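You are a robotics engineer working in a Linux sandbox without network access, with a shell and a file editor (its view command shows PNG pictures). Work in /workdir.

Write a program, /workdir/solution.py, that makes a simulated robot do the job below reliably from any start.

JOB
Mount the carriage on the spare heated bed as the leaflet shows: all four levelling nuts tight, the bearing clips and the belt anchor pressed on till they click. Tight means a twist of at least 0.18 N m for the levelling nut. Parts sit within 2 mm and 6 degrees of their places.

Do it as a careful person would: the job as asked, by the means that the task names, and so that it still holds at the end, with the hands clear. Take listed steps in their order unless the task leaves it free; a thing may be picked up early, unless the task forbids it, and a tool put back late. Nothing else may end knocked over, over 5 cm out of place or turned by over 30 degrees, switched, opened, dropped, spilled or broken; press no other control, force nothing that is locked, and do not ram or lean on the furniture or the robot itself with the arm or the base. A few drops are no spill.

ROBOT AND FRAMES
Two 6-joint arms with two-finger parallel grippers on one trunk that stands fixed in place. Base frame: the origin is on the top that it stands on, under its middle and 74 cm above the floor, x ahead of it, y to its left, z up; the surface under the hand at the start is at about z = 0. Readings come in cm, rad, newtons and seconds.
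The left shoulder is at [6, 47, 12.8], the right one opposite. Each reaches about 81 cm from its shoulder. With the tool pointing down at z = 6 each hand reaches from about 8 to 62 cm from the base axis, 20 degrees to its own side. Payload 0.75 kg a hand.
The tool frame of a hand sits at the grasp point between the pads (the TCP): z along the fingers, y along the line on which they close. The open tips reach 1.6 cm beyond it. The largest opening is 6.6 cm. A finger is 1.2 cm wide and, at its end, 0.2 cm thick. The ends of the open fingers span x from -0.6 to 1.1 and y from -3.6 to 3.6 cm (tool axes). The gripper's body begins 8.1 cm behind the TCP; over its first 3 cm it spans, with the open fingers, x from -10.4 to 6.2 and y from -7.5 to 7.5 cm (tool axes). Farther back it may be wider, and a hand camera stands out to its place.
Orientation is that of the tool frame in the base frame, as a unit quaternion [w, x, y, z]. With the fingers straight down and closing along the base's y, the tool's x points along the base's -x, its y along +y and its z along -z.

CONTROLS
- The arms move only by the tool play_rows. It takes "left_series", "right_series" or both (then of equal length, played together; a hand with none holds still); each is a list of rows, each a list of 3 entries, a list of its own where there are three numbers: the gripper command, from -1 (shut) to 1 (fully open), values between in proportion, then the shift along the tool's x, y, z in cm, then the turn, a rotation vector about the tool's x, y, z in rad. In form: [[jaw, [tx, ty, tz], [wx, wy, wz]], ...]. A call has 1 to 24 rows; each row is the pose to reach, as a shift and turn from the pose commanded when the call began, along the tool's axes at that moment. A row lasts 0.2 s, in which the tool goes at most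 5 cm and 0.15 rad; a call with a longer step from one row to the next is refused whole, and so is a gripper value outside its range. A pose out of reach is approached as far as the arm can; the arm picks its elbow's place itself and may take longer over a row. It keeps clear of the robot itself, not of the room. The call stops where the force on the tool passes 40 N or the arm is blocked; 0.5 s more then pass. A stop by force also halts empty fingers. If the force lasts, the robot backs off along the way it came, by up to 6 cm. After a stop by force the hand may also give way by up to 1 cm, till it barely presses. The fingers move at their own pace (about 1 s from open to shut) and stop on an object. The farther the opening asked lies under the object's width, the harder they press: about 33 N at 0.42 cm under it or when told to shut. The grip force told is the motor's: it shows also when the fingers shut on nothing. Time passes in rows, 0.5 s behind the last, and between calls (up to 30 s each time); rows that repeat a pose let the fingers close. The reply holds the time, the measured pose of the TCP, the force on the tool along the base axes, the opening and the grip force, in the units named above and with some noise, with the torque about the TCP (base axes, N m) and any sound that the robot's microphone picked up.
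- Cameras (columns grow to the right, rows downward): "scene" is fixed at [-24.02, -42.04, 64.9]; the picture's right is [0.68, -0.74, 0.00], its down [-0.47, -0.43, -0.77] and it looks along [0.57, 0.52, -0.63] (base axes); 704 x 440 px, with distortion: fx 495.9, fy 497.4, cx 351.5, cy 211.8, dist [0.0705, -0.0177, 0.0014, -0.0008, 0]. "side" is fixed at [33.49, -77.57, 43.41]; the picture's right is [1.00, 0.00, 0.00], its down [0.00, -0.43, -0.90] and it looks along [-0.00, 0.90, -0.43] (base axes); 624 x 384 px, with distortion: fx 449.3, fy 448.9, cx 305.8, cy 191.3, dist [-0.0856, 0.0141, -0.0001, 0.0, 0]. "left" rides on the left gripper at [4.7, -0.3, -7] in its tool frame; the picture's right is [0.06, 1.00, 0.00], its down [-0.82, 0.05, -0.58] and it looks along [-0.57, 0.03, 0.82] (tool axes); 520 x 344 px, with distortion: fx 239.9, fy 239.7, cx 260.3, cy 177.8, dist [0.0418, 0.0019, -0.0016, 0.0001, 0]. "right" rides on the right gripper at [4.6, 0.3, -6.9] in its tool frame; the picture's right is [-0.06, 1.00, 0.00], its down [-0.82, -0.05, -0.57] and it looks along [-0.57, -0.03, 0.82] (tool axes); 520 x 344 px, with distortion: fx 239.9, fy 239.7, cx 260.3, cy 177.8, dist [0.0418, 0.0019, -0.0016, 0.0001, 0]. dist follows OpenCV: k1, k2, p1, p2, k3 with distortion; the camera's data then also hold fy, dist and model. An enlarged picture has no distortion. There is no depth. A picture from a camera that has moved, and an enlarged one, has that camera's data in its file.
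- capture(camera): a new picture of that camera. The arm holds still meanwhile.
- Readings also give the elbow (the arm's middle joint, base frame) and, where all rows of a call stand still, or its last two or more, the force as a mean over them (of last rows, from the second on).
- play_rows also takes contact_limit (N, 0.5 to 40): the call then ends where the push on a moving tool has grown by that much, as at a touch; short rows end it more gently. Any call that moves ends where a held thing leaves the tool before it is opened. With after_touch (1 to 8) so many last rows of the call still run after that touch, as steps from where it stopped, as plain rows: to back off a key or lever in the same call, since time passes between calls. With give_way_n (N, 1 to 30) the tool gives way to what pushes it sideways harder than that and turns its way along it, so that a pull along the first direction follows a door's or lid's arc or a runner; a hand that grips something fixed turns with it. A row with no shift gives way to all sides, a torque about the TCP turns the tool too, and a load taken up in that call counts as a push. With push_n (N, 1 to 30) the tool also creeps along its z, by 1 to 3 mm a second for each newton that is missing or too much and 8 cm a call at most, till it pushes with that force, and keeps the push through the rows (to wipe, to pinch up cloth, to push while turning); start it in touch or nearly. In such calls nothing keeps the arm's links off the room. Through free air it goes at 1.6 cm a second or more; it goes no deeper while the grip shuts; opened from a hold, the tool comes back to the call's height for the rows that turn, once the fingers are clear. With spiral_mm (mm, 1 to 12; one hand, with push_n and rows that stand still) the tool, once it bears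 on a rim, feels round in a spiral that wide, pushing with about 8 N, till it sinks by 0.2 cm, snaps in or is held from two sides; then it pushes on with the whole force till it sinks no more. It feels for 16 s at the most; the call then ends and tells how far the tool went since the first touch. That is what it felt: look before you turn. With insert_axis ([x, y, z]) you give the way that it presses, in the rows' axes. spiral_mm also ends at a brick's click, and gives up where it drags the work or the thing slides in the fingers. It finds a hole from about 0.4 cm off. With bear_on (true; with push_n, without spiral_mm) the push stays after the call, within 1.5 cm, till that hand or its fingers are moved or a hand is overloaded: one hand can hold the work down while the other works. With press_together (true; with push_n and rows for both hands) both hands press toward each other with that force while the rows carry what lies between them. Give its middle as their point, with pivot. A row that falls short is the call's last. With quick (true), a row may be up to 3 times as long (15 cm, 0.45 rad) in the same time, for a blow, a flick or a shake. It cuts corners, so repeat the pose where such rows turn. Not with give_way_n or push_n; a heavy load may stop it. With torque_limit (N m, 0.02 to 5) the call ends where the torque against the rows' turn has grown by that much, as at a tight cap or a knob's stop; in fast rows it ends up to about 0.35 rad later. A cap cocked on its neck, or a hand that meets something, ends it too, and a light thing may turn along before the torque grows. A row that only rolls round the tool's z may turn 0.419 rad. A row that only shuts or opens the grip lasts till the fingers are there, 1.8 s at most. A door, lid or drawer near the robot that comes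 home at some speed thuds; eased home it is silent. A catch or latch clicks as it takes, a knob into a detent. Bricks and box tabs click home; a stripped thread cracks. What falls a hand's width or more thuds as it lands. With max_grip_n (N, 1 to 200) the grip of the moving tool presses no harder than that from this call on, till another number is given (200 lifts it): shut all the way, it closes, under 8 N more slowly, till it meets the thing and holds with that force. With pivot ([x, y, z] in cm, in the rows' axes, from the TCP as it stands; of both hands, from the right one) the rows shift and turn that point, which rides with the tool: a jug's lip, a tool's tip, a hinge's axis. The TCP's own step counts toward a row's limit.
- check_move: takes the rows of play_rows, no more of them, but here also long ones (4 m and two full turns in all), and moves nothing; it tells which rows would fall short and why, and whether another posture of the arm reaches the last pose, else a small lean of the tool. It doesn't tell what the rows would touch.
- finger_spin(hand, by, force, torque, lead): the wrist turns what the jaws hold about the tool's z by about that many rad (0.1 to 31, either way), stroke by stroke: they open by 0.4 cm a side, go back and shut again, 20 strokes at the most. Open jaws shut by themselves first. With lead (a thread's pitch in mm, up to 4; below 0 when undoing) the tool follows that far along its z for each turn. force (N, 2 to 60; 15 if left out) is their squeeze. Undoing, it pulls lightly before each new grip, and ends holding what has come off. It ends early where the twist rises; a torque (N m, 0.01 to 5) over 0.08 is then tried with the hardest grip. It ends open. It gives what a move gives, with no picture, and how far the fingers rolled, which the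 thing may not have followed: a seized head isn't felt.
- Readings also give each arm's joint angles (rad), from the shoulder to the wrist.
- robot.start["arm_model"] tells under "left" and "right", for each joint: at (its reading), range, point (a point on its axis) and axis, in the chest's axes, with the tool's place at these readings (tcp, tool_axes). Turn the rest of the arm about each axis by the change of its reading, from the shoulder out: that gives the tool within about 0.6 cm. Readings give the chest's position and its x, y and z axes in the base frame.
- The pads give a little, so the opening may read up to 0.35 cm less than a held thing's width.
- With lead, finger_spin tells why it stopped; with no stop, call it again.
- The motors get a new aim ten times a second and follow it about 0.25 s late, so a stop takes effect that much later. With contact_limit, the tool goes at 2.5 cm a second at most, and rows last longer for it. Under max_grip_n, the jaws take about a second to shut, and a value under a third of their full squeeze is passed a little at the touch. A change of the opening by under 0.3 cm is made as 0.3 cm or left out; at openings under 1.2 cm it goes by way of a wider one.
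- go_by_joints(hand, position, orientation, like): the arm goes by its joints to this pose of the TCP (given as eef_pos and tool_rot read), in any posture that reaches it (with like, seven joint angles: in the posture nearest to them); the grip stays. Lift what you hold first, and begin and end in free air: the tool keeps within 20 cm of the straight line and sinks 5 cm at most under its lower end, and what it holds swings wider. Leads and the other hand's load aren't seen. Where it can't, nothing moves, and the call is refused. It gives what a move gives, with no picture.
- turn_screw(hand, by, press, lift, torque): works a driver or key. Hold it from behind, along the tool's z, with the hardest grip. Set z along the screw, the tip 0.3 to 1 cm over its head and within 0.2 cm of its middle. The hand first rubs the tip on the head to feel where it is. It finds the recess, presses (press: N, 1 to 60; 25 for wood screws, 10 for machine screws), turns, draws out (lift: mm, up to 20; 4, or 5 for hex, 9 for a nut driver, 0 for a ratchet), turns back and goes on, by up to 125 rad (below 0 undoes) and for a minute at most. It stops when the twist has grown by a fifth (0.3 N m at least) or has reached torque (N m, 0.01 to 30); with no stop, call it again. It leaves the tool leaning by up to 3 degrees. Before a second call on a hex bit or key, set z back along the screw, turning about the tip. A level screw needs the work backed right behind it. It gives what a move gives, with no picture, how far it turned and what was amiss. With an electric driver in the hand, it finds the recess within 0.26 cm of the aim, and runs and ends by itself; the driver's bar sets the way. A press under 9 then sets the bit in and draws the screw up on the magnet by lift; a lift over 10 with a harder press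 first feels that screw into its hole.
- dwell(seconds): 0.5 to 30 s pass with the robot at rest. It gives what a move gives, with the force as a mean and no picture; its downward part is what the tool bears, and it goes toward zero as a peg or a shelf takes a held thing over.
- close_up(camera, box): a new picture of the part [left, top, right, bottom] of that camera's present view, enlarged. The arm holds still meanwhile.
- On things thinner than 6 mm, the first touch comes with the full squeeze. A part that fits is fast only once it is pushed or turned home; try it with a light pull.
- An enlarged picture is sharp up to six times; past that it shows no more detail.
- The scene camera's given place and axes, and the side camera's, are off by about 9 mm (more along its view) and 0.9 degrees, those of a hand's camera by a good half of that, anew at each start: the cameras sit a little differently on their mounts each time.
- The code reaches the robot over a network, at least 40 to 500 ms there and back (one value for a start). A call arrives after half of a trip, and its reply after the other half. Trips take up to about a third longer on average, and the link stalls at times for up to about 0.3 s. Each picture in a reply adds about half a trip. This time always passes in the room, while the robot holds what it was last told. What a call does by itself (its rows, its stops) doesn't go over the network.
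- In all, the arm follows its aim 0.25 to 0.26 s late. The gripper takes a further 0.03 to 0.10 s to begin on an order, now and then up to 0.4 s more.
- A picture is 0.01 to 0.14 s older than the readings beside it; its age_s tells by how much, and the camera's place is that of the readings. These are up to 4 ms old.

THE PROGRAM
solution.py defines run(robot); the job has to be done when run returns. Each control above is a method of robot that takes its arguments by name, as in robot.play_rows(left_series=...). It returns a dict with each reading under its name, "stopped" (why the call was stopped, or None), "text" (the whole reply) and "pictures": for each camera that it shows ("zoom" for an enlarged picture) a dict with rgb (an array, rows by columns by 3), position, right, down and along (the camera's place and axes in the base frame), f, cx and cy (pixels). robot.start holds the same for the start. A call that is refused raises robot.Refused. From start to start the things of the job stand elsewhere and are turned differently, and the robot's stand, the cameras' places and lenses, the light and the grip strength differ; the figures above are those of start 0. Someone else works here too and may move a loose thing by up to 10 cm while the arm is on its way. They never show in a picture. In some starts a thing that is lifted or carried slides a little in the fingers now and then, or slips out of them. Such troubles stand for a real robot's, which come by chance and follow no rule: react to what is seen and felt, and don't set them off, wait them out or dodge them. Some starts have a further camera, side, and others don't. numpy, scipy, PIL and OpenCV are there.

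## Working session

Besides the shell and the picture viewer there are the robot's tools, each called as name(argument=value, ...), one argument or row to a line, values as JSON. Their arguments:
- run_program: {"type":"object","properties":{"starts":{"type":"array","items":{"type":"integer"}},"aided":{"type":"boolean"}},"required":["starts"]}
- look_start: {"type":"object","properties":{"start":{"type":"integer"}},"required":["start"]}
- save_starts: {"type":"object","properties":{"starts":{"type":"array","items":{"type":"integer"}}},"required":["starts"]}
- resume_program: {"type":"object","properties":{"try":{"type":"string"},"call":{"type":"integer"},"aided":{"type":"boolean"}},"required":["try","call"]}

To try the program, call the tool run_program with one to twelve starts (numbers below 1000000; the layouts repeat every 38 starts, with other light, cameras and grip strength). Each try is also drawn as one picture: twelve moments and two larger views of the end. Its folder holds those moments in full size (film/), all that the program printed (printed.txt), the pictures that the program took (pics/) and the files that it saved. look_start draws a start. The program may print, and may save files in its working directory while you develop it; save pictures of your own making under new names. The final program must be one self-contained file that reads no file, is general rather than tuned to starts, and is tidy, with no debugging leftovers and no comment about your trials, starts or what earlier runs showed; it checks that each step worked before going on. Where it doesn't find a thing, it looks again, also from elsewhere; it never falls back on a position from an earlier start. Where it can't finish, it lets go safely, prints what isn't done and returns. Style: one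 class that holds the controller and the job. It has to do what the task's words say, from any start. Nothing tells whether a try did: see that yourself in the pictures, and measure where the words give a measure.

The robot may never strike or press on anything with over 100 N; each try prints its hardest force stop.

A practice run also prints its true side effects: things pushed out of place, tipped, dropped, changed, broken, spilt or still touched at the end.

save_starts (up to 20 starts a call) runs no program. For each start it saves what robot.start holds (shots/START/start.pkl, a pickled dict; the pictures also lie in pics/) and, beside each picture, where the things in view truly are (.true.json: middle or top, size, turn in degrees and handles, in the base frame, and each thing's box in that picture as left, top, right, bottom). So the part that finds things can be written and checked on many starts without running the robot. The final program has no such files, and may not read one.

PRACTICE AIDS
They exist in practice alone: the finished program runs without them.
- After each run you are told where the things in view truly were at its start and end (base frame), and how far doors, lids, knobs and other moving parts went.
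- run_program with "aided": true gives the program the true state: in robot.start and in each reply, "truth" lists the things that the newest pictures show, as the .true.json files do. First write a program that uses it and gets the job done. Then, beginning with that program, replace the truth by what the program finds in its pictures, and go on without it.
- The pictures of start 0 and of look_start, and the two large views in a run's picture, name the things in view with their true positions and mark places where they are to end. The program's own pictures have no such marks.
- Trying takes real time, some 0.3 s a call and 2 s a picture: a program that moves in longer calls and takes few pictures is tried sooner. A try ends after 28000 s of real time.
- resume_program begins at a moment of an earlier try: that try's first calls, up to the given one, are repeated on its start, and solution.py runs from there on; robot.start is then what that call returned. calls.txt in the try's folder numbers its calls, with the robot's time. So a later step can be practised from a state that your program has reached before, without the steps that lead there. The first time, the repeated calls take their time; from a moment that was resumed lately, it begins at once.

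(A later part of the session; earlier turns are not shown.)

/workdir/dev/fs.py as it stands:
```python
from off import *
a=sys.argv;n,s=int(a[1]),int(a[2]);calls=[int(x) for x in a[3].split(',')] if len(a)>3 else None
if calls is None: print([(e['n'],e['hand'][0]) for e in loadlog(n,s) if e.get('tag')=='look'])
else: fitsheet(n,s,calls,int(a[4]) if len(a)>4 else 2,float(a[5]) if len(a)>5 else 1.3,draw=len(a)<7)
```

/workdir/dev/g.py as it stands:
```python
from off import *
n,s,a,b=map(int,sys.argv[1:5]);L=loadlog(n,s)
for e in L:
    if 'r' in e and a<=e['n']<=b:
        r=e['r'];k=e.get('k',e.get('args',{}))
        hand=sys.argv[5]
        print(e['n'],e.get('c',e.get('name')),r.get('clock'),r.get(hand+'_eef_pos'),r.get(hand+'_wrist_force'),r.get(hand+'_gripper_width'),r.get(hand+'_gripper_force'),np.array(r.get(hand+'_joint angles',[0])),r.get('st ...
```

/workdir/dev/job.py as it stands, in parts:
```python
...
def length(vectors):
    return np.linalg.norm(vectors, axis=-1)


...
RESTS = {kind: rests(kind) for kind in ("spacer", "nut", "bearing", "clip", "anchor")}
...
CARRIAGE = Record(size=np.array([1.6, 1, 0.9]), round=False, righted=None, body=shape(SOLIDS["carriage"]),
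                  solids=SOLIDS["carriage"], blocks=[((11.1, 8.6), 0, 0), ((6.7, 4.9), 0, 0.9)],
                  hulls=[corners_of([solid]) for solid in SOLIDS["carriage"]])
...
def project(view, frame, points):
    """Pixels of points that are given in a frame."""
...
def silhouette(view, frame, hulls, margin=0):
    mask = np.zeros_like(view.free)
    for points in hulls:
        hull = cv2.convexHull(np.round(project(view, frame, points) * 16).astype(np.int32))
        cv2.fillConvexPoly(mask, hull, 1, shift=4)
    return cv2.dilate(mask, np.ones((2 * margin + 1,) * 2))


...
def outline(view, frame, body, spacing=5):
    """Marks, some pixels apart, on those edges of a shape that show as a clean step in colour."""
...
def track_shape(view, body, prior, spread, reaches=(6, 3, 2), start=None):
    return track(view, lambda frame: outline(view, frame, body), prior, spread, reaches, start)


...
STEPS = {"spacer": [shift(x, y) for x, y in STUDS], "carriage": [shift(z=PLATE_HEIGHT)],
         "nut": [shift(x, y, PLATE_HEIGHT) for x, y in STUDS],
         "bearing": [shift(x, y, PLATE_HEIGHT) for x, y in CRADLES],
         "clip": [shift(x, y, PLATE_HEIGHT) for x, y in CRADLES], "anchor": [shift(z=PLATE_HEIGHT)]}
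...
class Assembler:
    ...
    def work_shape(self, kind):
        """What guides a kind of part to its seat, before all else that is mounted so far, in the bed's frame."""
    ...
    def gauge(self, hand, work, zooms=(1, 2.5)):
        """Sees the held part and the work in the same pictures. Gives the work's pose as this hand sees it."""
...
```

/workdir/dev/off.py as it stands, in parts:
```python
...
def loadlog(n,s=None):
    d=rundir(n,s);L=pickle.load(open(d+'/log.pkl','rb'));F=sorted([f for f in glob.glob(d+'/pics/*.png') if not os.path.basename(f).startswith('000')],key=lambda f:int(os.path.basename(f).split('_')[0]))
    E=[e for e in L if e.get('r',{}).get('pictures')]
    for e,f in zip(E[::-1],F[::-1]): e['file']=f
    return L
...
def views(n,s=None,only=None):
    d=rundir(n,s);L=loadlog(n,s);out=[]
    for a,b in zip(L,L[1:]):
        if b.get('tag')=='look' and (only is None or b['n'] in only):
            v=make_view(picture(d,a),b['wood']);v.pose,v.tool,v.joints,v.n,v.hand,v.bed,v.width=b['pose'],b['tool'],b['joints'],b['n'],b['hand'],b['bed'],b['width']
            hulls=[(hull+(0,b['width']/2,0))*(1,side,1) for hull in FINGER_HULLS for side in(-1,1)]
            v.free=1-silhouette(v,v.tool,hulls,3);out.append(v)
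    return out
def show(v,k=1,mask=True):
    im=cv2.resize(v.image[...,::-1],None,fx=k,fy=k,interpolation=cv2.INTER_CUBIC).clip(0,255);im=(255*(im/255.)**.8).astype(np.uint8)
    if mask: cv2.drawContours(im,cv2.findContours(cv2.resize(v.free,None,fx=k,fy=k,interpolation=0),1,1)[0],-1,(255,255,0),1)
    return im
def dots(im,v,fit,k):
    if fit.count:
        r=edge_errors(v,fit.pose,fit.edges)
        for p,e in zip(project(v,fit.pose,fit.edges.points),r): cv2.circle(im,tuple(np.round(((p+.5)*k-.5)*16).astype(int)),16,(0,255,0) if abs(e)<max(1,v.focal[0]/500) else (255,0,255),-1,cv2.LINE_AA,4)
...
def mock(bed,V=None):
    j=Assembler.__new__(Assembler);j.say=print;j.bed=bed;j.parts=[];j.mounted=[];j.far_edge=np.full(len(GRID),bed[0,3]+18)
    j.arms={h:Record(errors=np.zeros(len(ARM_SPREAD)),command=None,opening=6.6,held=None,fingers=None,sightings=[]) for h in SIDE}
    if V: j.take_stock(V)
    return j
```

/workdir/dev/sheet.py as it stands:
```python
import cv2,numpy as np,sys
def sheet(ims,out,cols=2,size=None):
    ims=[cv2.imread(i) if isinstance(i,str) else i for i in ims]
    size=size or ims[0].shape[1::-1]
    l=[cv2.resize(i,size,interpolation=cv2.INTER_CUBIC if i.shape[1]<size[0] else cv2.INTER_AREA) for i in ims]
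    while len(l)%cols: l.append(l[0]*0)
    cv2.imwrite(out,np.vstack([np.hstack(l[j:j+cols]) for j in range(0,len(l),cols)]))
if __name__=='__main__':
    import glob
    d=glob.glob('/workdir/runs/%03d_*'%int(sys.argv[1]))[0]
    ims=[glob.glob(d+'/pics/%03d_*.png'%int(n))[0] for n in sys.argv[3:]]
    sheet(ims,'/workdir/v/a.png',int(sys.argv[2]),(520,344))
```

View /workdir/runs/048_start211/film.png

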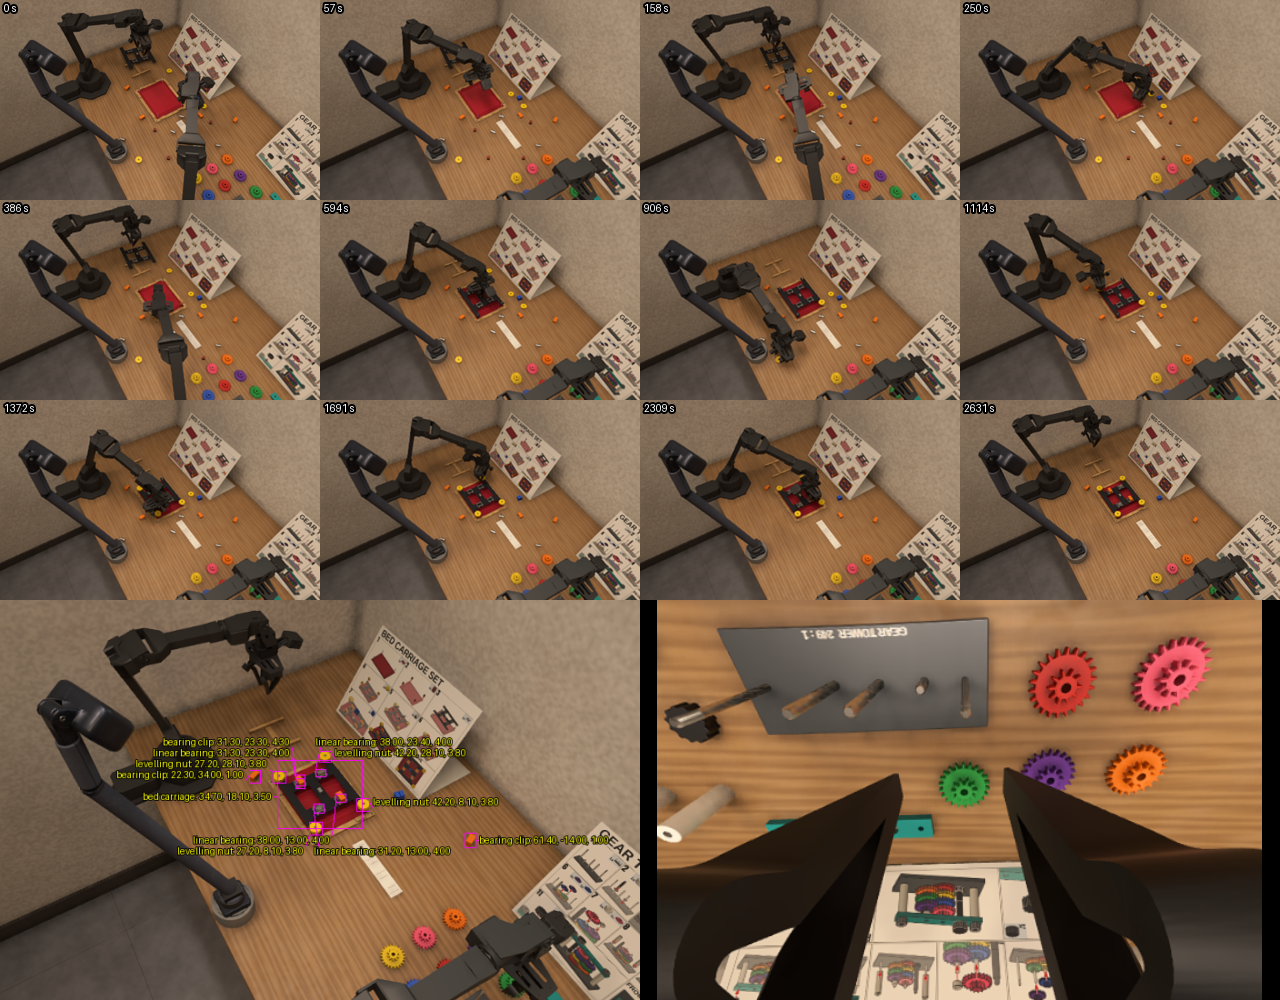

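```bash
cd /workdir; awk -F'[][ ]' '$2>=1530 && $2<=1590' runs/048_start215/dev.txt | grep -v "trim\|held\|gauge" | cut -c1-150; echo; awk -F'[][ ]' '$2>=118 && $2<=170' runs/048_start217/dev.txt | grep -v "trim\|held\|gauge" | cut -c1-150
```

```text
[1531 2466s]   feel 0.44 0.11 [49.44 -4.36] [-0.3, -1.2, 1.0]
[1532 2467s]   feel 0.21 0.03 [49.37 -4.42] [3.2, 1.9, 1.9]
[1533 2468s]   feel -0.09 0.00 [49.3  -4.47] [-5.0, -5.5, 0.5]
[1536 2472s] picked clip [49.35 -4.43  0.12] [0.36 0.   2.31] 1.47 right (-10, 0) [0. 0. 0.] [-0.07 -0.02 -0.11]
[1544 2487s]   feel 0.78 0.25 [17.95 -1.77] [0.4, -0.3, 10.7]
[1545 2488s]   feel 0.78 0.50 [17.95 -1.76] [-0.1, -2.8, 11.2]
[1546 2489s]   feel 0.76 0.73 [17.95 -1.75] [-0.6, -5.4, 12.5]
[1546 2489s] NO ROOM [18. -2.  0.]
[1553 2500s]   feel 0.77 0.25 [15.95  2.02] [0.5, -1.6, 7.6]
[1554 2501s]   feel 0.77 0.50 [15.96  2.06] [-0.9, -5.0, 7.8]
[1555 2502s]   feel 0.76 0.74 [15.96  2.05] [0.1, -4.7, 11.3]
[1555 2502s] NO ROOM [16.  2.  0.]
[1562 2513s]   feel 0.79 0.24 [14.07 -1.97] [-0.5, -1.3, 7.0]
[1563 2514s]   feel 0.79 0.49 [14.07 -1.96] [-0.4, -5.7, 11.3]
[1564 2515s]   feel 0.79 0.74 [14.07 -1.95] [-0.2, -4.3, 12.8]
[1564 2515s] NO ROOM [14. -2.  0.]
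[1571 2527s]   feel 0.75 0.25 [17.96  5.94] [0.3, -2.2, 7.1]
[1572 2528s]   feel 0.75 0.50 [17.97  5.99] [-0.8, -0.4, 12.4]
[1573 2529s]   feel 0.75 0.75 [17.97  6.  ] [-1.8, -5.8, 9.3]
[1574 2530s]   feel 0.75 1.00 [17.97  6.  ] [0.3, -0.1, 13.6]
[1574 2530s] NO ROOM [18.  6.  0.]
[1589 2553s]   feel 0.31 0.11 [17.89  5.99] [0.2, 2.3, 1.9]
[1590 2554s]   feel -0.19 0.00 [17.83  5.73] [-0.9, -8.5, 0.5]

[118 240s]   feel 0.19 0.14 [ 43.12 -13.29] [-1.4, -1.8, 1.1]
[119 242s]   feel 0.15 0.25 [ 43.13 -13.27] [-0.1, 0.1, 2.3]
[120 243s]   feel -0.27 0.00 [ 43.   -13.42] [-4.0, -4.3, 0.5]
[122 246s] picked spacer [ 43.12 -13.37   0.07] [0.15 0.   2.05] 1.4 right (0, 0) [0. 0. 0.] [-0.15 -0.06 -0.17]
[130 261s]   feel 0.71 0.25 [15.91 -5.86] [-1.7, -6.1, 6.4]
[131 262s]   feel 0.71 0.50 [15.91 -5.85] [-0.1, -2.8, 12.7]
[131 262s] NO ROOM [16. -6.  0.]
[138 274s]   feel 0.72 0.25 [12.2  -3.95] [-0.6, -3.9, 6.2]
[139 275s]   feel 0.72 0.50 [12.2  -3.94] [0.4, -2.7, 10.9]
[139 275s] NO ROOM [12. -4.  0.]
[146 288s]   feel 0.70 0.25 [19.84 -7.9 ] [-1.9, -4.9, 6.5]
[147 289s]   feel 0.70 0.50 [19.85 -7.88] [-2.6, -6.6, 11.3]
[147 289s] NO ROOM [20. -8.  0.]
[154 301s]   feel 0.70 0.25 [12.07 -7.84] [-1.1, -6.4, 6.8]
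[155 302s]   feel 0.70 0.50 [12.07 -7.81] [0.7, -3.4, 12.9]
```

```bash
cd /workdir; awk -F'[][ ]' '$2>=1500 && $2<=1990' runs/048_start221/dev.txt | grep "picked\|stop\|SET\|press\|fitted\|NOTE" | cut -c1-130; for s in 213 220; do grep -B8 -A6 "force on the tool" runs/048_start$s/dev.txt | cut -c1-130; done
```

```text
[1505 2874s] stop 0.56 [0.   0.08] [-0.14 -0.05 -0.56]
[1518 2893s] stop 0.17 [0.   0.08] [-0.02  0.07 -0.16]
[1519 2895s] press 10 [31.85 13.65  3.41] [2.7, -3.7, 9.4] 0
[1520 2896s] press 16 [31.83 13.66  3.38] [2.0, -1.2, 16.3] 0
[1521 2898s] NOTE play_rows {'heard': 'snap'}
[1521 2898s] press 22 [31.89 13.61  3.31] [2.6, -2.7, 20.1] 1
[1525 2905s] == fitted clip
[1541 2934s] picked clip [33.87 -5.86 -0.04] [0.14 0.   2.23] 1.35 right (0, 0) [0. 0. 0.] [-0.2 -0.1 -0.1]
[1572 2993s] picked clip [17.85  1.72 -0.  ] [0.3  0.   2.48] 2.79 left (0, 270) [0. 0. 0.] [-0.    0.    0.08]
[1587 3015s] stop 0.96 [ 0.   -0.06] [-0.15 -0.22 -0.96]
[1595 3025s] stop 0.36 [ 0.   -0.06] [ 0.01  0.05 -0.36]
[1604 3038s] stop 0.80 [ 0.   -0.08] [-0.2  -0.06 -0.79]
[1612 3048s] stop 1.08 [ 0.02 -0.08] [-0.12 -0.11 -1.08]
[1620 3059s] stop 0.70 [ 0.02 -0.08] [-0.14  0.   -0.69]
[1631 3074s] stop 0.75 [ 0.02 -0.06] [-0.17 -0.02 -0.75]
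[1639 3085s] stop 0.99 [ 0.04 -0.06] [-0.11 -0.12 -0.99]
[1654 3107s] stop 0.75 [ 0.04 -0.06] [-0.16  0.02 -0.74]
[1662 3118s] stop 0.79 [ 0.08 -0.06] [-0.06  0.1  -0.78]
[1671 3130s] stop 0.63 [ 0.14 -0.06] [ 0.05  0.08 -0.63]
[1682 3145s] stop 0.38 [ 0.14 -0.06] [ 0.02  0.08 -0.38]
[1696 3166s] stop 0.95 [ 0.14 -0.06] [-0.22 -0.18 -0.94]
[1711 3187s] stop 0.37 [ 0.14 -0.06] [ 0.02  0.07 -0.37]
[1721 3201s] stop 0.69 [ 0.14 -0.06] [-0.08  0.05 -0.69]
[1724 3206s] SET ASIDE clip
[1749 3247s] picked clip [17.82  1.97  0.  ] [0.21 0.   2.44] 2.79 left (0, 270) [0. 0. 0.] [0.04 0.13 0.04]
[1765 3273s] stop 1.00 [ 0.   -0.06] [-0.27 -0.15 -1.  ]
[1777 3290s] stop 0.79 [ 0.   -0.06] [-0.08  0.02 -0.79]
[1791 3311s] stop 0.34 [-0.06 -0.06] [ 0.02  0.04 -0.34]
[1801 3325s] stop 0.71 [-0.06 -0.08] [-0.05 -0.13 -0.71]
[1809 3336s] stop 0.69 [-0.04 -0.08] [-0.05  0.03 -0.69]
[1817 3347s] stop 0.72 [-0.04 -0.12] [-0.12 -0.03 -0.72]
[1829 3364s] stop 0.69 [ 0.08 -0.12] [-0.08  0.05 -0.69]
[1844 3386s] stop 0.72 [ 0.08 -0.14] [-0.15  0.07 -0.72]
[1853 3399s] stop 0.81 [ 0.12 -0.14] [-0.24  0.03 -0.81]
[1863 3413s] stop 0.82 [ 0.12 -0.14] [-0.16  0.07 -0.82]
[1874 3429s] stop 0.75 [ 0.12 -0.14] [-0.23  0.04 -0.75]
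[1882 3440s] stop 0.75 [ 0.12 -0.14] [-0.27  0.05 -0.74]
[1890 3450s] stop 0.69 [ 0.12 -0.14] [-0.12  0.11 -0.68]
[1904 3470s] stop 0.36 [0.1  0.08] [ 0.17  0.08 -0.36]
[1907 3476s] SET ASIDE clip
[1934 3520s] picked clip [18.08  1.78  0.04] [0.33 0.   2.39] 2.79 left (0, 270) [0. 0. 0.] [ 0.03 -0.01 -0.01]
[1949 3543s] stop 0.15 [ 0.   -0.06] [-0.06 -0.04 -0.15]
[1950 3545s] press 10 [32.01  3.21  3.41] [-1.1, 1.5, 11.2] 0
[1951 3547s] NOTE play_rows {'heard': 'snap'}
[1951 3547s] press 16 [32.02  3.21  3.32] [-0.7, 0.9, 16.2] 1
[1955 3553s] == fitted clip
[1969 3581s] picked clip [ 54.47 -10.05  -0.1 ] [0.24 0.   1.9 ] 2.76 right (-10, 270) [0. 0. 0.] [-0.1  -0.06 -0.53]
[105 214s] stop 2.95 [0. 0.] [-0.42  0.04 -2.92]
[110 221s] sight spacer 0.96/71 [-0.1   0.05  0.02 -0.   -0.22 -0.06]
[110 221s] misfit spacer 0.92/105 [-0.03  0.04 -0.05  0.26 -0.26  0.07]
[110 221s] == fitted spacer
[120 239s]   trim [ 0.07 -0.01 -0.19]
[122 242s]   feel 0.19 0.00 [28.24 23.13] [-0.9, 1.1, 2.4]
[123 243s]   feel 0.09 0.05 [28.24 23.16] [-0.7, 0.3, 1.6]
[124 244s]   feel -0.13 0.00 [28.17 23.2 ] [-1.0, 1.1, 1.6]
[126 247s] NOTE play_rows {'stopped': 'stopped in row 1 (left hand): the force on the tool passed its limit at 40 N (the readings 
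[127 248s] picked spacer [28.23 23.12  0.09] [0.25 0.   2.14] 1.26 left (0, 0) [ 0.  0. -0.] [-0.04  0.03 -0.06]
[132 255s] held 0.73
[132 255s] gauge 0.83/35 [ 0.01 -0.03  0.   -0.    0.    0.09] [ 0.28 -0.    2.17] [ 0.02 -0.1 ]
[135 258s] held 0.73
[135 258s] gauge 0.84/32 [-0.05 -0.03  0.   -0.    0.    0.04] [ 0.26 -0.    2.19] [-0.06 -0.18]
[136 258s] held 0.68
[75 170s] [29.54 17.95  1.1 ] [('ca', 34.6, 50.4), ('nu', 43.7, 29.9), ('an', 14.9, 8.7), ('nu', 9.3, 13.7), ('be', 9.3, 19.1), ('
[84 191s]   trim [-0.06 -0.12 -0.26]
[85 193s]   trim [-0.08 -0.04 -0.26]
[87 195s]   feel 0.20 0.10 [21.56 -0.76] [-0.6, 2.9, 2.0]
[88 197s]   feel -0.06 0.00 [21.51 -0.73] [-3.5, 6.0, -0.1]
[90 199s] NOTE play_rows {'stopped': 'stopped in row 1 (left hand): the force on the tool passed its limit at 40 N (the readings a
[91 200s] picked spacer [21.49 -0.73  0.06] [0.28 0.   2.2 ] 1.25 left (0, 0) [0. 0. 0.] [ 0.03  0.03 -0.  ]
[98 216s] held 0.85
[98 216s] gauge 0.90/45 [ 0.01 -0.06  0.   -0.01 -0.    0.  ] [0.4  0.01 2.19] [-0.76  0.07]
[101 219s] held 0.85
[101 219s] gauge 0.90/35 [ 0.05 -0.06  0.   -0.   -0.    0.02] [0.41 0.01 2.16] [-0.72 -0.  ]
[102 219s] held 0.73
```

```bash
cd /workdir; awk -F'[][ ]' '$2>=1575 && $2<=1640' runs/048_start221/dev.txt | grep -v "held" | cut -c1-140; cd dev; python g.py 48 221 1598 1622 left | cut -c1-150
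```

```text
[1577 3001s] gauge 0.69/177 [ 0.11  0.11  0.01  0.08  0.06 -0.04] [0.32 0.01 2.49] [-0.05 -0.39]
[1580 3005s] gauge 0.68/129 [ 0.15 -0.03 -0.17 -0.41 -0.02 -0.  ] [0.36 0.01 2.41] [-0.15 -0.31]
[1581 3005s] gauge 0.70/107 [ 0.17  0.02 -0.18 -0.42 -0.01 -0.  ] [0.33 0.02 2.43] [-0.14  0.23]
[1581 3005s]   trim [0.26 0.08 0.84]
[1582 3008s]   trim [ 0.    0.04 -0.05]
[1584 3011s]   feel 0.80 0.25 [32.12  3.03] [-3.4, 6.2, 6.4]
[1585 3012s]   feel 0.79 0.49 [32.13  3.03] [-3.8, 5.6, 7.3]
[1586 3014s]   feel 0.79 0.74 [32.13  3.03] [-0.6, 1.1, 15.7]
[1587 3015s]   feel 0.78 0.98 [32.12  3.01] [-0.6, 1.3, 15.0]
[1587 3015s] stop 0.96 [ 0.   -0.06] [-0.15 -0.22 -0.96]
[1590 3018s] gauge 0.58/111 [ 0.1  -0.08 -0.22 -0.53  0.41 -0.47] [0.35 0.01 2.41] [-0.13  0.26]
[1591 3018s] gauge 0.63/99 [ 0.08 -0.04 -0.22 -0.53  0.42 -0.47] [0.32 0.02 2.43] [-0.05  0.32]
[1591 3018s]   trim [-0.03  0.04 -0.52]
[1592 3021s]   trim [-0.    0.01 -0.  ]
[1594 3024s]   feel 0.22 0.20 [31.96  3.25] [0.4, 0.9, 1.2]
[1595 3025s]   feel 0.18 0.41 [31.99  3.24] [-2.7, 3.6, 3.3]
[1595 3025s] stop 0.36 [ 0.   -0.06] [ 0.01  0.05 -0.36]
[1598 3029s] gauge 0.62/124 [ 0.12 -0.08 -0.25 -0.67  0.14  0.1 ] [0.35 0.02 2.41] [-0.34  0.32]
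[1599 3029s] gauge 0.58/84 [ 0.13 -0.03 -0.26 -0.68  0.14  0.07] [0.33 0.02 2.43] [-0.05  0.28]
[1599 3029s]   trim [ 0.17 -0.03  0.42]
[1600 3032s]   trim [ 0.11 -0.08  0.01]
[1601 3034s]   trim [ 0.02  0.04 -0.  ]
[1603 3037s]   feel 0.62 0.13 [32.21  3.13] [-0.6, 1.5, 8.6]
[1604 3038s]   feel 0.62 0.38 [32.21  3.14] [-2.2, 3.8, 9.6]
[1604 3038s] stop 0.80 [ 0.   -0.08] [-0.2  -0.06 -0.79]
[1607 3041s] gauge 0.62/128 [ 0.06 -0.1  -0.26 -0.7   0.17  0.16] [0.35 0.01 2.41] [-0.1   0.28]
[1608 3041s] gauge 0.56/85 [ 0.08 -0.04 -0.26 -0.71  0.18  0.12] [0.32 0.02 2.43] [-0.14  0.31]
[1608 3041s]   trim [0.02 0.03 0.06]
[1610 3046s]   feel 0.90 0.25 [32.14  3.05] [-2.1, 6.3, 7.5]
[1611 3047s]   feel 0.90 0.50 [32.14  3.05] [-4.5, 5.0, 7.8]
[1612 3048s]   feel 0.90 0.75 [32.14  3.04] [-2.7, 4.3, 12.7]
[1612 3048s] stop 1.08 [ 0.02 -0.08] [-0.12 -0.11 -1.08]
[1615 3051s] gauge 0.64/133 [ 0.07 -0.08 -0.18 -0.22  0.15  0.14] [0.34 0.01 2.41] [-0.16  0.34]
[1616 3051s] gauge 0.73/125 [ 0.09  0.03 -0.18 -0.24  0.16  0.07] [0.33 0.02 2.42] [0.04 0.29]
[1616 3051s]   trim [-0.02  0.08  0.18]
[1617 3055s]   trim [-0.02  0.02  0.15]
[1619 3058s]   feel 0.52 0.25 [32.11  3.16] [-2.2, 4.6, 5.9]
[1620 3059s]   feel 0.52 0.50 [32.12  3.16] [-2.1, 5.1, 6.1]
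[1620 3059s] stop 0.70 [ 0.02 -0.08] [-0.14  0.   -0.69]
[1623 3062s] gauge 0.64/133 [ 0.07 -0.08 -0.19 -0.39 -0.06  0.12] [0.35 0.01 2.41] [-0.01  0.22]
[1624 3062s] gauge 0.62/95 [ 0.08 -0.03 -0.19 -0.4  -0.06  0.09] [0.33 0.02 2.42] [-0.03  0.32]
[1624 3062s]   trim [ 0.06  0.03 -0.04]
[1625 3065s]   trim [ 0.09 -0.02 -0.04]
[1626 3067s]   trim [0.02 0.07 0.02]
[1627 3069s]   trim [-0.02 -0.04 -0.08]
[1629 3072s]   feel 0.57 0.08 [32.17  3.12] [-2.0, 3.7, 5.7]
[1630 3073s]   feel 0.57 0.33 [32.18  3.11] [-2.3, 2.7, 9.9]
[1631 3074s]   feel 0.57 0.58 [32.19  3.11] [-2.1, 2.8, 10.6]
[1631 3074s] stop 0.75 [ 0.02 -0.06] [-0.17 -0.02 -0.75]
[1634 3078s] gauge 0.64/133 [ 0.05 -0.08 -0.19 -0.37  0.01  0.08] [0.34 0.01 2.4 ] [-0.07  0.39]
[1635 3078s] gauge 0.69/107 [ 0.07 -0.02 -0.2  -0.39  0.01  0.07] [0.32 0.02 2.42] [-0.12  0.43]
[1635 3078s]   trim [ 0.02  0.03 -0.19]
[1637 3082s]   feel 0.81 0.25 [32.11  3.02] [0.3, -1.0, 10.8]
[1638 3083s]   feel 0.81 0.50 [32.1   3.01] [-2.8, 3.5, 8.0]
[1639 3085s]   feel 0.81 0.75 [32.11  3.01] [-0.6, 1.7, 13.1]
[1639 3085s] stop 0.99 [ 0.04 -0.06] [-0.11 -0.12 -0.99]
1598 capture None None None None None [0] None None
1599 close_up None None None None None [0] None None
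1600 play_rows 3031.8 [31.76, 2.87, 6.48] [-0.6, 1.0, 0.5] 2.79 31.1 [ 1.05  0.61  0.    1.21 -0.03  1.32  0.99] None None
1601 play_rows 3033.6 [31.84, 2.76, 6.49] [-0.8, 0.0, -0.8] 2.79 31.3 [ 1.05  0.61  0.    1.21 -0.03  1.32  0.99] None None
1602 play_rows 3035.2 [31.92, 2.82, 6.32] [-2.3, 5.0, 5.2] 2.79 31.1 [ 1.05  0.62  0.    1.21 -0.04  1.32  0.99] None None
1603 play_rows 3036.6 [31.91, 2.81, 6.2] [-0.6, 1.5, 8.6] 2.79 30.8 [ 1.05  0.62  0.    1.21 -0.04  1.32  0.99] None None
1604 play_rows 3037.9 [31.91, 2.81, 6.2] [-2.2, 3.8, 9.6] 2.79 31.3 [ 1.05  0.62  0.    1.21 -0.04  1.32  0.99] None None
1605 play_rows 3039.5 [31.85, 2.77, 6.52] [4.6, -8.7, -0.9] 2.79 30.6 [ 1.06  0.61  0.    1.22 -0.04  1.31  1.  ] None None
1606 play_rows 3041.0 [31.81, 2.78, 6.57] [-1.6, 2.7, -0.6] 2.79 31.6 [ 1.06  0.61  0.    1.22 -0.04  1.31  1.  ] None None
1607 capture None None None None None [0] None None
1608 close_up None None None None None [0] None None
1609 play_rows 3044.2 [31.81, 2.74, 6.49] [-1.8, 2.6, 6.9] 2.79 31.2 [ 1.06  0.61  0.    1.22 -0.04  1.31  1.  ] None None
1610 play_rows 3045.5 [31.82, 2.74, 6.49] [-2.1, 6.3, 7.5] 2.79 31.1 [ 1.06  0.61  0.    1.22 -0.04  1.31  1.  ] None None
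1611 play_rows 3046.8 [31.82, 2.74, 6.49] [-4.5, 5.0, 7.8] 2.79 31.2 [ 1.06  0.61  0.    1.21 -0.04  1.31  1.  ] None None
1612 play_rows 3048.1 [31.82, 2.73, 6.49] [-2.7, 4.3, 12.7] 2.79 31.1 [ 1.06  0.61  0.    1.21 -0.04  1.31  1.  ] None None
1613 play_rows 3049.8 [31.86, 2.7, 6.91] [4.3, -7.3, -0.4] 2.79 31.3 [ 1.06  0.6   0.    1.21 -0.04  1.31  1.  ] None None
1614 play_rows 3051.3 [31.81, 2.73, 6.94] [-0.5, 0.2, -0.9] 2.79 31.3 [ 1.06  0.6   0.    1.21 -0.04  1.32  1.  ] None None
1615 capture None None None None None [0] None None
1616 close_up None None None None None [0] None None
1617 play_rows 3054.6 [31.81, 2.78, 6.99] [0.1, 0.9, -0.3] 2.79 31.4 [ 1.06  0.6   0.    1.21 -0.04  1.32  1.  ] None None
1618 play_rows 3056.3 [31.8, 2.85, 6.21] [-2.8, 3.9, 4.5] 2.79 31.5 [ 1.06  0.62  0.    1.21 -0.04  1.32  1.  ] None None
1619 play_rows 3057.6 [31.8, 2.83, 6.21] [-2.2, 4.6, 5.9] 2.79 31.6 [ 1.06  0.62  0.    1.21 -0.04  1.32  1.  ] None None
1620 play_rows 3058.9 [31.81, 2.83, 6.21] [-2.1, 5.1, 6.1] 2.79 31.0 [ 1.06  0.62  0.    1.21 -0.04  1.32  1.  ] None None
1621 play_rows 3060.6 [31.79, 2.74, 6.69] [4.6, -7.7, -0.2] 2.79 31.6 [ 1.06  0.61  0.    1.21 -0.04  1.32  1.  ] None None
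1622 play_rows 3062.0 [31.76, 2.74, 6.69] [-0.2, 0.8, 0.2] 2.79 31.1 [ 1.06  0.61  0.    1.21 -0.04  1.32  1.  ] None None
```

```bash
cd /workdir; cat > dev/hts.py <<'E'
import glob,os,re,collections,sys
import numpy as np
np.set_printoptions(precision=2,suppress=True,linewidth=220)
R=collections.defaultdict(list)
for d in sorted(glob.glob('/workdir/runs/%s_start*'%sys.argv[1])):
    if not os.path.exists(d+'/dev.txt'): continue
    cur=None
    for l in open(d+'/dev.txt'):
        w=l.split()
        if len(w)<3: continue
        f=lambda s:np.array([float(x) for x in s.split()])
        if w[2]=='picked': kind=w[3];p=f(re.findall(r'\[([^\]]*)\]',l)[2])
        if w[2]=='gauge': g=re.findall(r'\[([^\]]*)\]',l);gz=f(g[1]);off=f(g[2]);sc=float(w[3].split('/')[0])
        if w[2]=='stop': cur=dict(d=d[14:],n=w[0][1:],h=float(w[3]),gz=gz[2],dz=off[2]-p[2],sc=sc,ok=0,pressed=0,g=gz);R[kind].append(cur)
        if w[2]=='press' and cur: cur['pressed']=1
        if '== fitted' in l and cur: cur['ok']=1;cur=None
k=sys.argv[2];A=R[k];lo,hi=float(sys.argv[3]),float(sys.argv[4]);edges=np.arange(lo,hi,.05)
print('      ',' '.join('%4.2f'%e for e in edges[:-1]))
for name,fn in (('vis',lambda c:c['h']),('kin',lambda c:c['h']+c['gz']),('half',lambda c:c['h']+c['gz']/2)):
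  for tag,sel in (('ok',lambda c:c['ok']),('pf',lambda c:c['pressed'] and not c['ok']),('miss',lambda c:not c['pressed'] and not c['ok'])):
    v=[fn(c) for c in A if sel(c)]
    print('%4s %4s'%(name,tag),' '.join('%4d'%x for x in np.histogram(np.clip(v,lo,edges[-1]-.01),edges)[0]),'sd %.3f'%np.std(v) if v else '')
print(np.percentile([c['gz'] for c in A],[1,10,50,90,99]))
E
python dev/hts.py '04[2-8]' clip -0.15 1.15;  python dev/hts.py '04[2-8]' bearing -0.25 1.0; awk -F'[][ ]' '$2>=1934 && $2<=1950' runs/048_start221/dev.txt | grep "gauge\|stop" | cut -c1-140
```

```text
       -0.15 -0.10 -0.05 0.00 0.05 0.10 0.15 0.20 0.25 0.30 0.35 0.40 0.45 0.50 0.55 0.60 0.65 0.70 0.75 0.80 0.85 0.90 0.95 1.00 1.05
 vis   ok    0    0    0    2    7   75   96   50    3    0    0    0    0    0    0    0    0    0    0    0    0    0    0    0    0 sd 0.040
 vis   pf    0    0    0    0    0    0    0    0    0    0    0    0    0    0    0    0    0    0    0    0    0    0    0    0    0 
 vis miss    0    0    0    0    0    0    0    0    0    2    7   21   50   82   25    8   13   20   23   12    1    4    8    1    1 sd 0.149
 kin   ok    0    0    0    4   26  116   67   14    2    0    0    0    1    2    1    0    0    0    0    0    0    0    0    0    0 sd 0.066
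 kin   pf    0    0    0    0    0    0    0    0    0    0    0    0    0    0    0    0    0    0    0    0    0    0    0    0    0 
 kin miss    0    0    0    0    0    2    3    1    1    0    3   48   84   47   17    6   14   15   19    4    4    3    5    0    2 sd 0.152
half   ok    0    0    0    1   15   99   89   25    0    1    2    1    0    0    0    0    0    0    0    0    0    0    0    0    0 sd 0.046
half   pf    0    0    0    0    0    0    0    0    0    0    0    0    0    0    0    0    0    0    0    0    0    0    0    0    0 
half miss    0    0    0    0    0    0    0    1    5    1    2   23   82   64   10   14   20   20   18    2    4    4    7    1    0 sd 0.145
[-0.22 -0.09 -0.02  0.01  0.33]
       -0.25 -0.20 -0.15 -0.10 -0.05 -0.00 0.05 0.10 0.15 0.20 0.25 0.30 0.35 0.40 0.45 0.50 0.55 0.60 0.65 0.70 0.75 0.80 0.85 0.90
 vis   ok    0    0    0    0   40   96   68   26    6    0    0    0    0    0    0    0    0    0    0    0    0    0    0    0 sd 0.047
 vis   pf    0    0    0    0    0    0    0    0    0    0    0    0    0    0    0    0    0    0    0    0    0    0    0    0 
 vis miss    0    0    0    0    0    0    3    1    2   19   71   42    9    5    2    2    4    1    0    0    2    0    0    0 sd 0.097
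 kin   ok    0    0    0    8   63   79   53   24    7    1    0    0    0    1    0    0    0    0    0    0    0    0    0    0 sd 0.060
 kin   pf    0    0    0    0    0    0    0    0    0    0    0    0    0    0    0    0    0    0    0    0    0    0    0    0 
 kin miss    0    0    0    0    0    1    1    1    3   39   70   26    4    5    4    1    2    2    0    1    3    0    0    0 sd 0.109
half   ok    0    0    0    0   58   92   60   20    5    0    1    0    0    0    0    0    0    0    0    0    0    0    0    0 sd 0.050
half   pf    0    0    0    0    0    0    0    0    0    0    0    0    0    0    0    0    0    0    0    0    0    0    0    0 
half miss    0    0    0    0    0    1    1    0    4   27   83   27    3    4    4    1    5    1    0    0    2    0    0    0 sd 0.098
[-0.08 -0.05 -0.01  0.02  0.34]
[1939 3529s] gauge 0.69/154 [ 0.13  0.07 -0.02  0.02 -0.01  0.02] [0.46 0.01 2.37] [0.06 0.58]
[1942 3533s] gauge 0.63/131 [ 0.15  0.07  0.02  0.22 -0.07  0.09] [0.45 0.01 2.37] [0.1  0.55]
[1943 3533s] gauge 0.88/130 [ 0.16  0.08  0.    0.2  -0.07  0.05] [0.43 0.02 2.4 ] [-0.04  0.54]
[1949 3543s] stop 0.15 [ 0.   -0.06] [-0.06 -0.04 -0.15]
```

```bash
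cd /workdir; cat src/[a-z]_*.py > dev/job.py; cd dev; python fs.py 48 221 1580,1581,1942,1943 2 1.35
```

```text
(no output)
```

View /workdir/v/a.png

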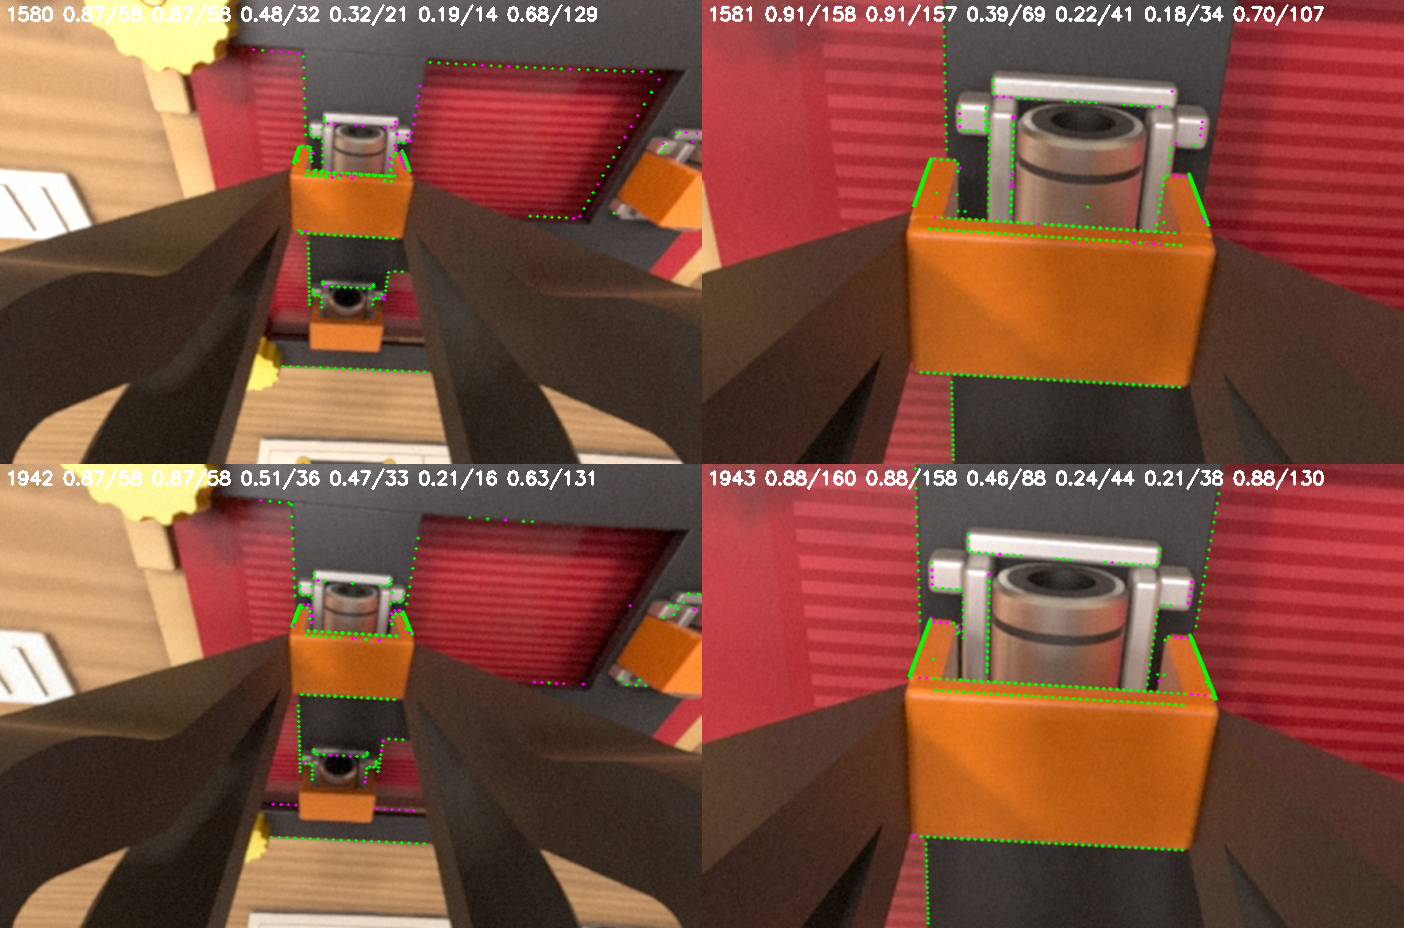

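```bash
cd /workdir/dev; cat > gd.py <<'E'
from off import *
import re
ALL=[(k,s) for k,ss in STEPS.items() for s in ss]
for d in sorted(glob.glob('/workdir/runs/04[78]_start*')):
    n,s=int(d[14:17]),int(d.split('start')[1]);cur=None;todo=[];done=0
    for l in open(d+'/dev.txt'):
        w=l.split()
        if len(w)<3: continue
        if w[2]=='picked': cur=dict(s=s,run=n,kind=w[3],done=done,calls=[],stops=[]);todo.append(cur)
        if w[2]=='gauge' and cur: cur['calls'].append(int(w[0][1:]))
        if w[2]=='stop' and cur: cur['stops'].append(float(w[3]))
        if '== fitted' in l: done+=1
    todo=[c for c in todo if len(c['calls'])>=3 and c['kind'] not in('spacer',)]
    L=loadlog(n,s);V={v.n:v for v in views(n,s,[x for c in todo for x in c['calls'][:5]])}
    for c in todo:
        c['V']=[V[x] for x in c['calls'][:5]]
        for v in c['V']:
            F=[e for e in L if e.get('tag')=='fit' and e['view']==v.n];f=max(F[:-1],key=lambda e:e['score'] if e['count'] else 0)
            rest=CARRIAGE if c['kind']=='carriage' else RESTS[c['kind']][0]
            v.free=v.free&~silhouette(v,f['pose'],rest.hulls,4);v.held=f['pose'];v.old=(F[-1]['score'],F[-1]['count'],F[-1]['pose']);v.image=v.image.astype(np.uint8)
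    pickle.dump(todo,open('/tmp/gd_%d_%d.pkl'%(n,s),'wb'))
E
time python gd.py; du -sh /tmp/gd_*.pkl | tail -2; cat > ge.py <<'E'
from off import *
import job
from multiprocessing import Pool
ALL=[(k,s) for k,ss in STEPS.items() for s in ss]
def one(f):
    out=[]
    for c in pickle.load(open(f,'rb')):
        if c['kind']=='carriage': continue
        V=c['V'][:3];bed=V[0].bed;j=mock(bed);j.say=lambda *a:0
        j.mounted=[Record(kind=k,rest=CARRIAGE if k=='carriage' else RESTS[k][0],pose=s) for k,s in ALL[:c['done']]]
        for v in V: v.image=v.image.astype(np.float32)
        it=iter(V);j.look=lambda *a:next(it);j.see_held=lambda *a:0;j.tool=lambda h:np.eye(4)
        j.arms['left'].held=Record(kind=c['kind'],rest=RESTS[c['kind']][0],offset=np.eye(4))
        w=j.gauge('left',bed,(1,));w=j.gauge('left',w)
        f=job.track_shape(V[2],j.work_shape(c['kind']),w,[1e-4]*6,(2,))
        seat=ALL[c['done']][1];e=(w@seat)[:3,3]-(bed@seat)[:3,3];e0=(V[2].old[2]@seat)[:3,3]-(bed@seat)[:3,3]
        out.append((c['kind'],c['s'],V[2].n,f.score,f.count,*e,V[2].old[0],V[2].old[1],*e0,len(c['stops']),c['stops'][0] if c['stops'] else 0))
    return out
if __name__=='__main__':
    R=[r for o in Pool(2).map(one,sorted(glob.glob('/tmp/gd_*.pkl'))) for r in o];pickle.dump(R,open('/tmp/ge_%s.pkl'%sys.argv[1],'wb'))
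    for k in('nut','bearing','clip','anchor'):
        A=np.array([r[1:] for r in R if r[0]==k]);print(k,len(A),'score',np.percentile(A[:,2],[0,2,10,50]),'count %.1f'%A[:,3].mean(),'z',np.percentile(A[:,6],[0,2,10,50,90,98,100]),'| old',np.percentile(A[:,7],[0,2,10,50]),'%.1f'%A[:,8].mean())
        for a in A:
            if length(a[4:7]-a[9:12])>.08: print('   ',a[:2].astype(int),a[2:7],a[7:])
E
time python ge.py base
```

```text
33M	/tmp/gd_48_220.pkl
38M	/tmp/gd_48_221.pkl
nut 92 score [0.   0.13 0.33 0.62] count 77.4 z [-0.25 -0.2  -0.14 -0.04  0.04  0.1   0.16] | old [0.   0.26 0.45 0.62] 78.4
    [217 879] [ 0.27 31.   -0.09  0.08  0.06] [ 0.42 43.   -0.08 -0.    0.07  1.    0.99]
bearing 93 score [0.21 0.22 0.27 0.58] count 94.9 z [-0.13 -0.09 -0.06 -0.02  0.    0.02  0.05] | old [0.33 0.36 0.4  0.58] 102.3
clip 92 score [0.55 0.57 0.68 0.8 ] count 125.8 z [-0.22 -0.14 -0.08 -0.03  0.01  0.03  0.09] | old [0.55 0.57 0.68 0.8 ] 125.6
anchor 22 score [0.28 0.4  0.66 0.84] count 61.0 z [-0.07 -0.06 -0.05 -0.02  0.    0.01  0.01] | old [0.26 0.39 0.66 0.84] 61.1
real	0m13.642s
user	0m12.767s
sys	0m0.823s

real	3m39.791s
user	6m50.699s
sys	0m24.374s
```

```bash
cd /workdir/dev; cat > gv.py <<'E'
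from off import *
import job
ALL=[(k,s) for k,ss in STEPS.items() for s in ss]
R=pickle.load(open('/tmp/ge_%s.pkl'%sys.argv[1],'rb'));kinds=sys.argv[2].split(',');lo,step=int(sys.argv[3]),int(sys.argv[4]);ims=[]
for k in kinds:
  for r in sorted([r for r in R if r[0]==k],key=lambda r:r[3])[lo::step][:6//len(kinds)]:
    c,=[c for f in glob.glob('/tmp/gd_*_%d.pkl'%r[1]) for c in pickle.load(open(f,'rb')) if c['V'][2].n==r[2]]
    V=c['V'][:3];bed=V[0].bed;j=mock(bed);j.say=lambda *a:0
    j.mounted=[Record(kind=k,rest=CARRIAGE if k=='carriage' else RESTS[k][0],pose=s) for k,s in ALL[:c['done']]]
    for v in V: v.image=v.image.astype(np.float32)
    it=iter(V);j.look=lambda *a:next(it);j.see_held=lambda *a:0;j.tool=lambda h:np.eye(4)
    j.arms['left'].held=Record(kind=c['kind'],rest=RESTS[c['kind']][0],offset=np.eye(4))
    w=j.gauge('left',bed,(1,));w=j.gauge('left',w)
    for v in V[1:]:
        f=job.track_shape(v,j.work_shape(c['kind']),w,[1e-4]*6,(2,));im=show(v,.95,False);m=outline(v,w,j.work_shape(c['kind']))
        for p in project(v,w,m.points): cv2.circle(im,tuple(np.round((p+.5)*.95-.5).astype(int)),1,(255,255,0),-1)
        dots(im,v,f,.95);cv2.putText(im,'%d %d %.2f/%d %s'%(r[1],v.n,f.score,f.count,c['stops'][:4]),(5,20),0,.5,(255,255,255),2);ims.append(im)
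sheet(ims,'/workdir/v/a.png',4)
E
export OMP_NUM_THREADS=1 OPENBLAS_NUM_THREADS=1; time python gv.py base nut,bearing 1 4
```

```text
real	0m4.695s
user	0m4.057s
sys	0m0.597s
```

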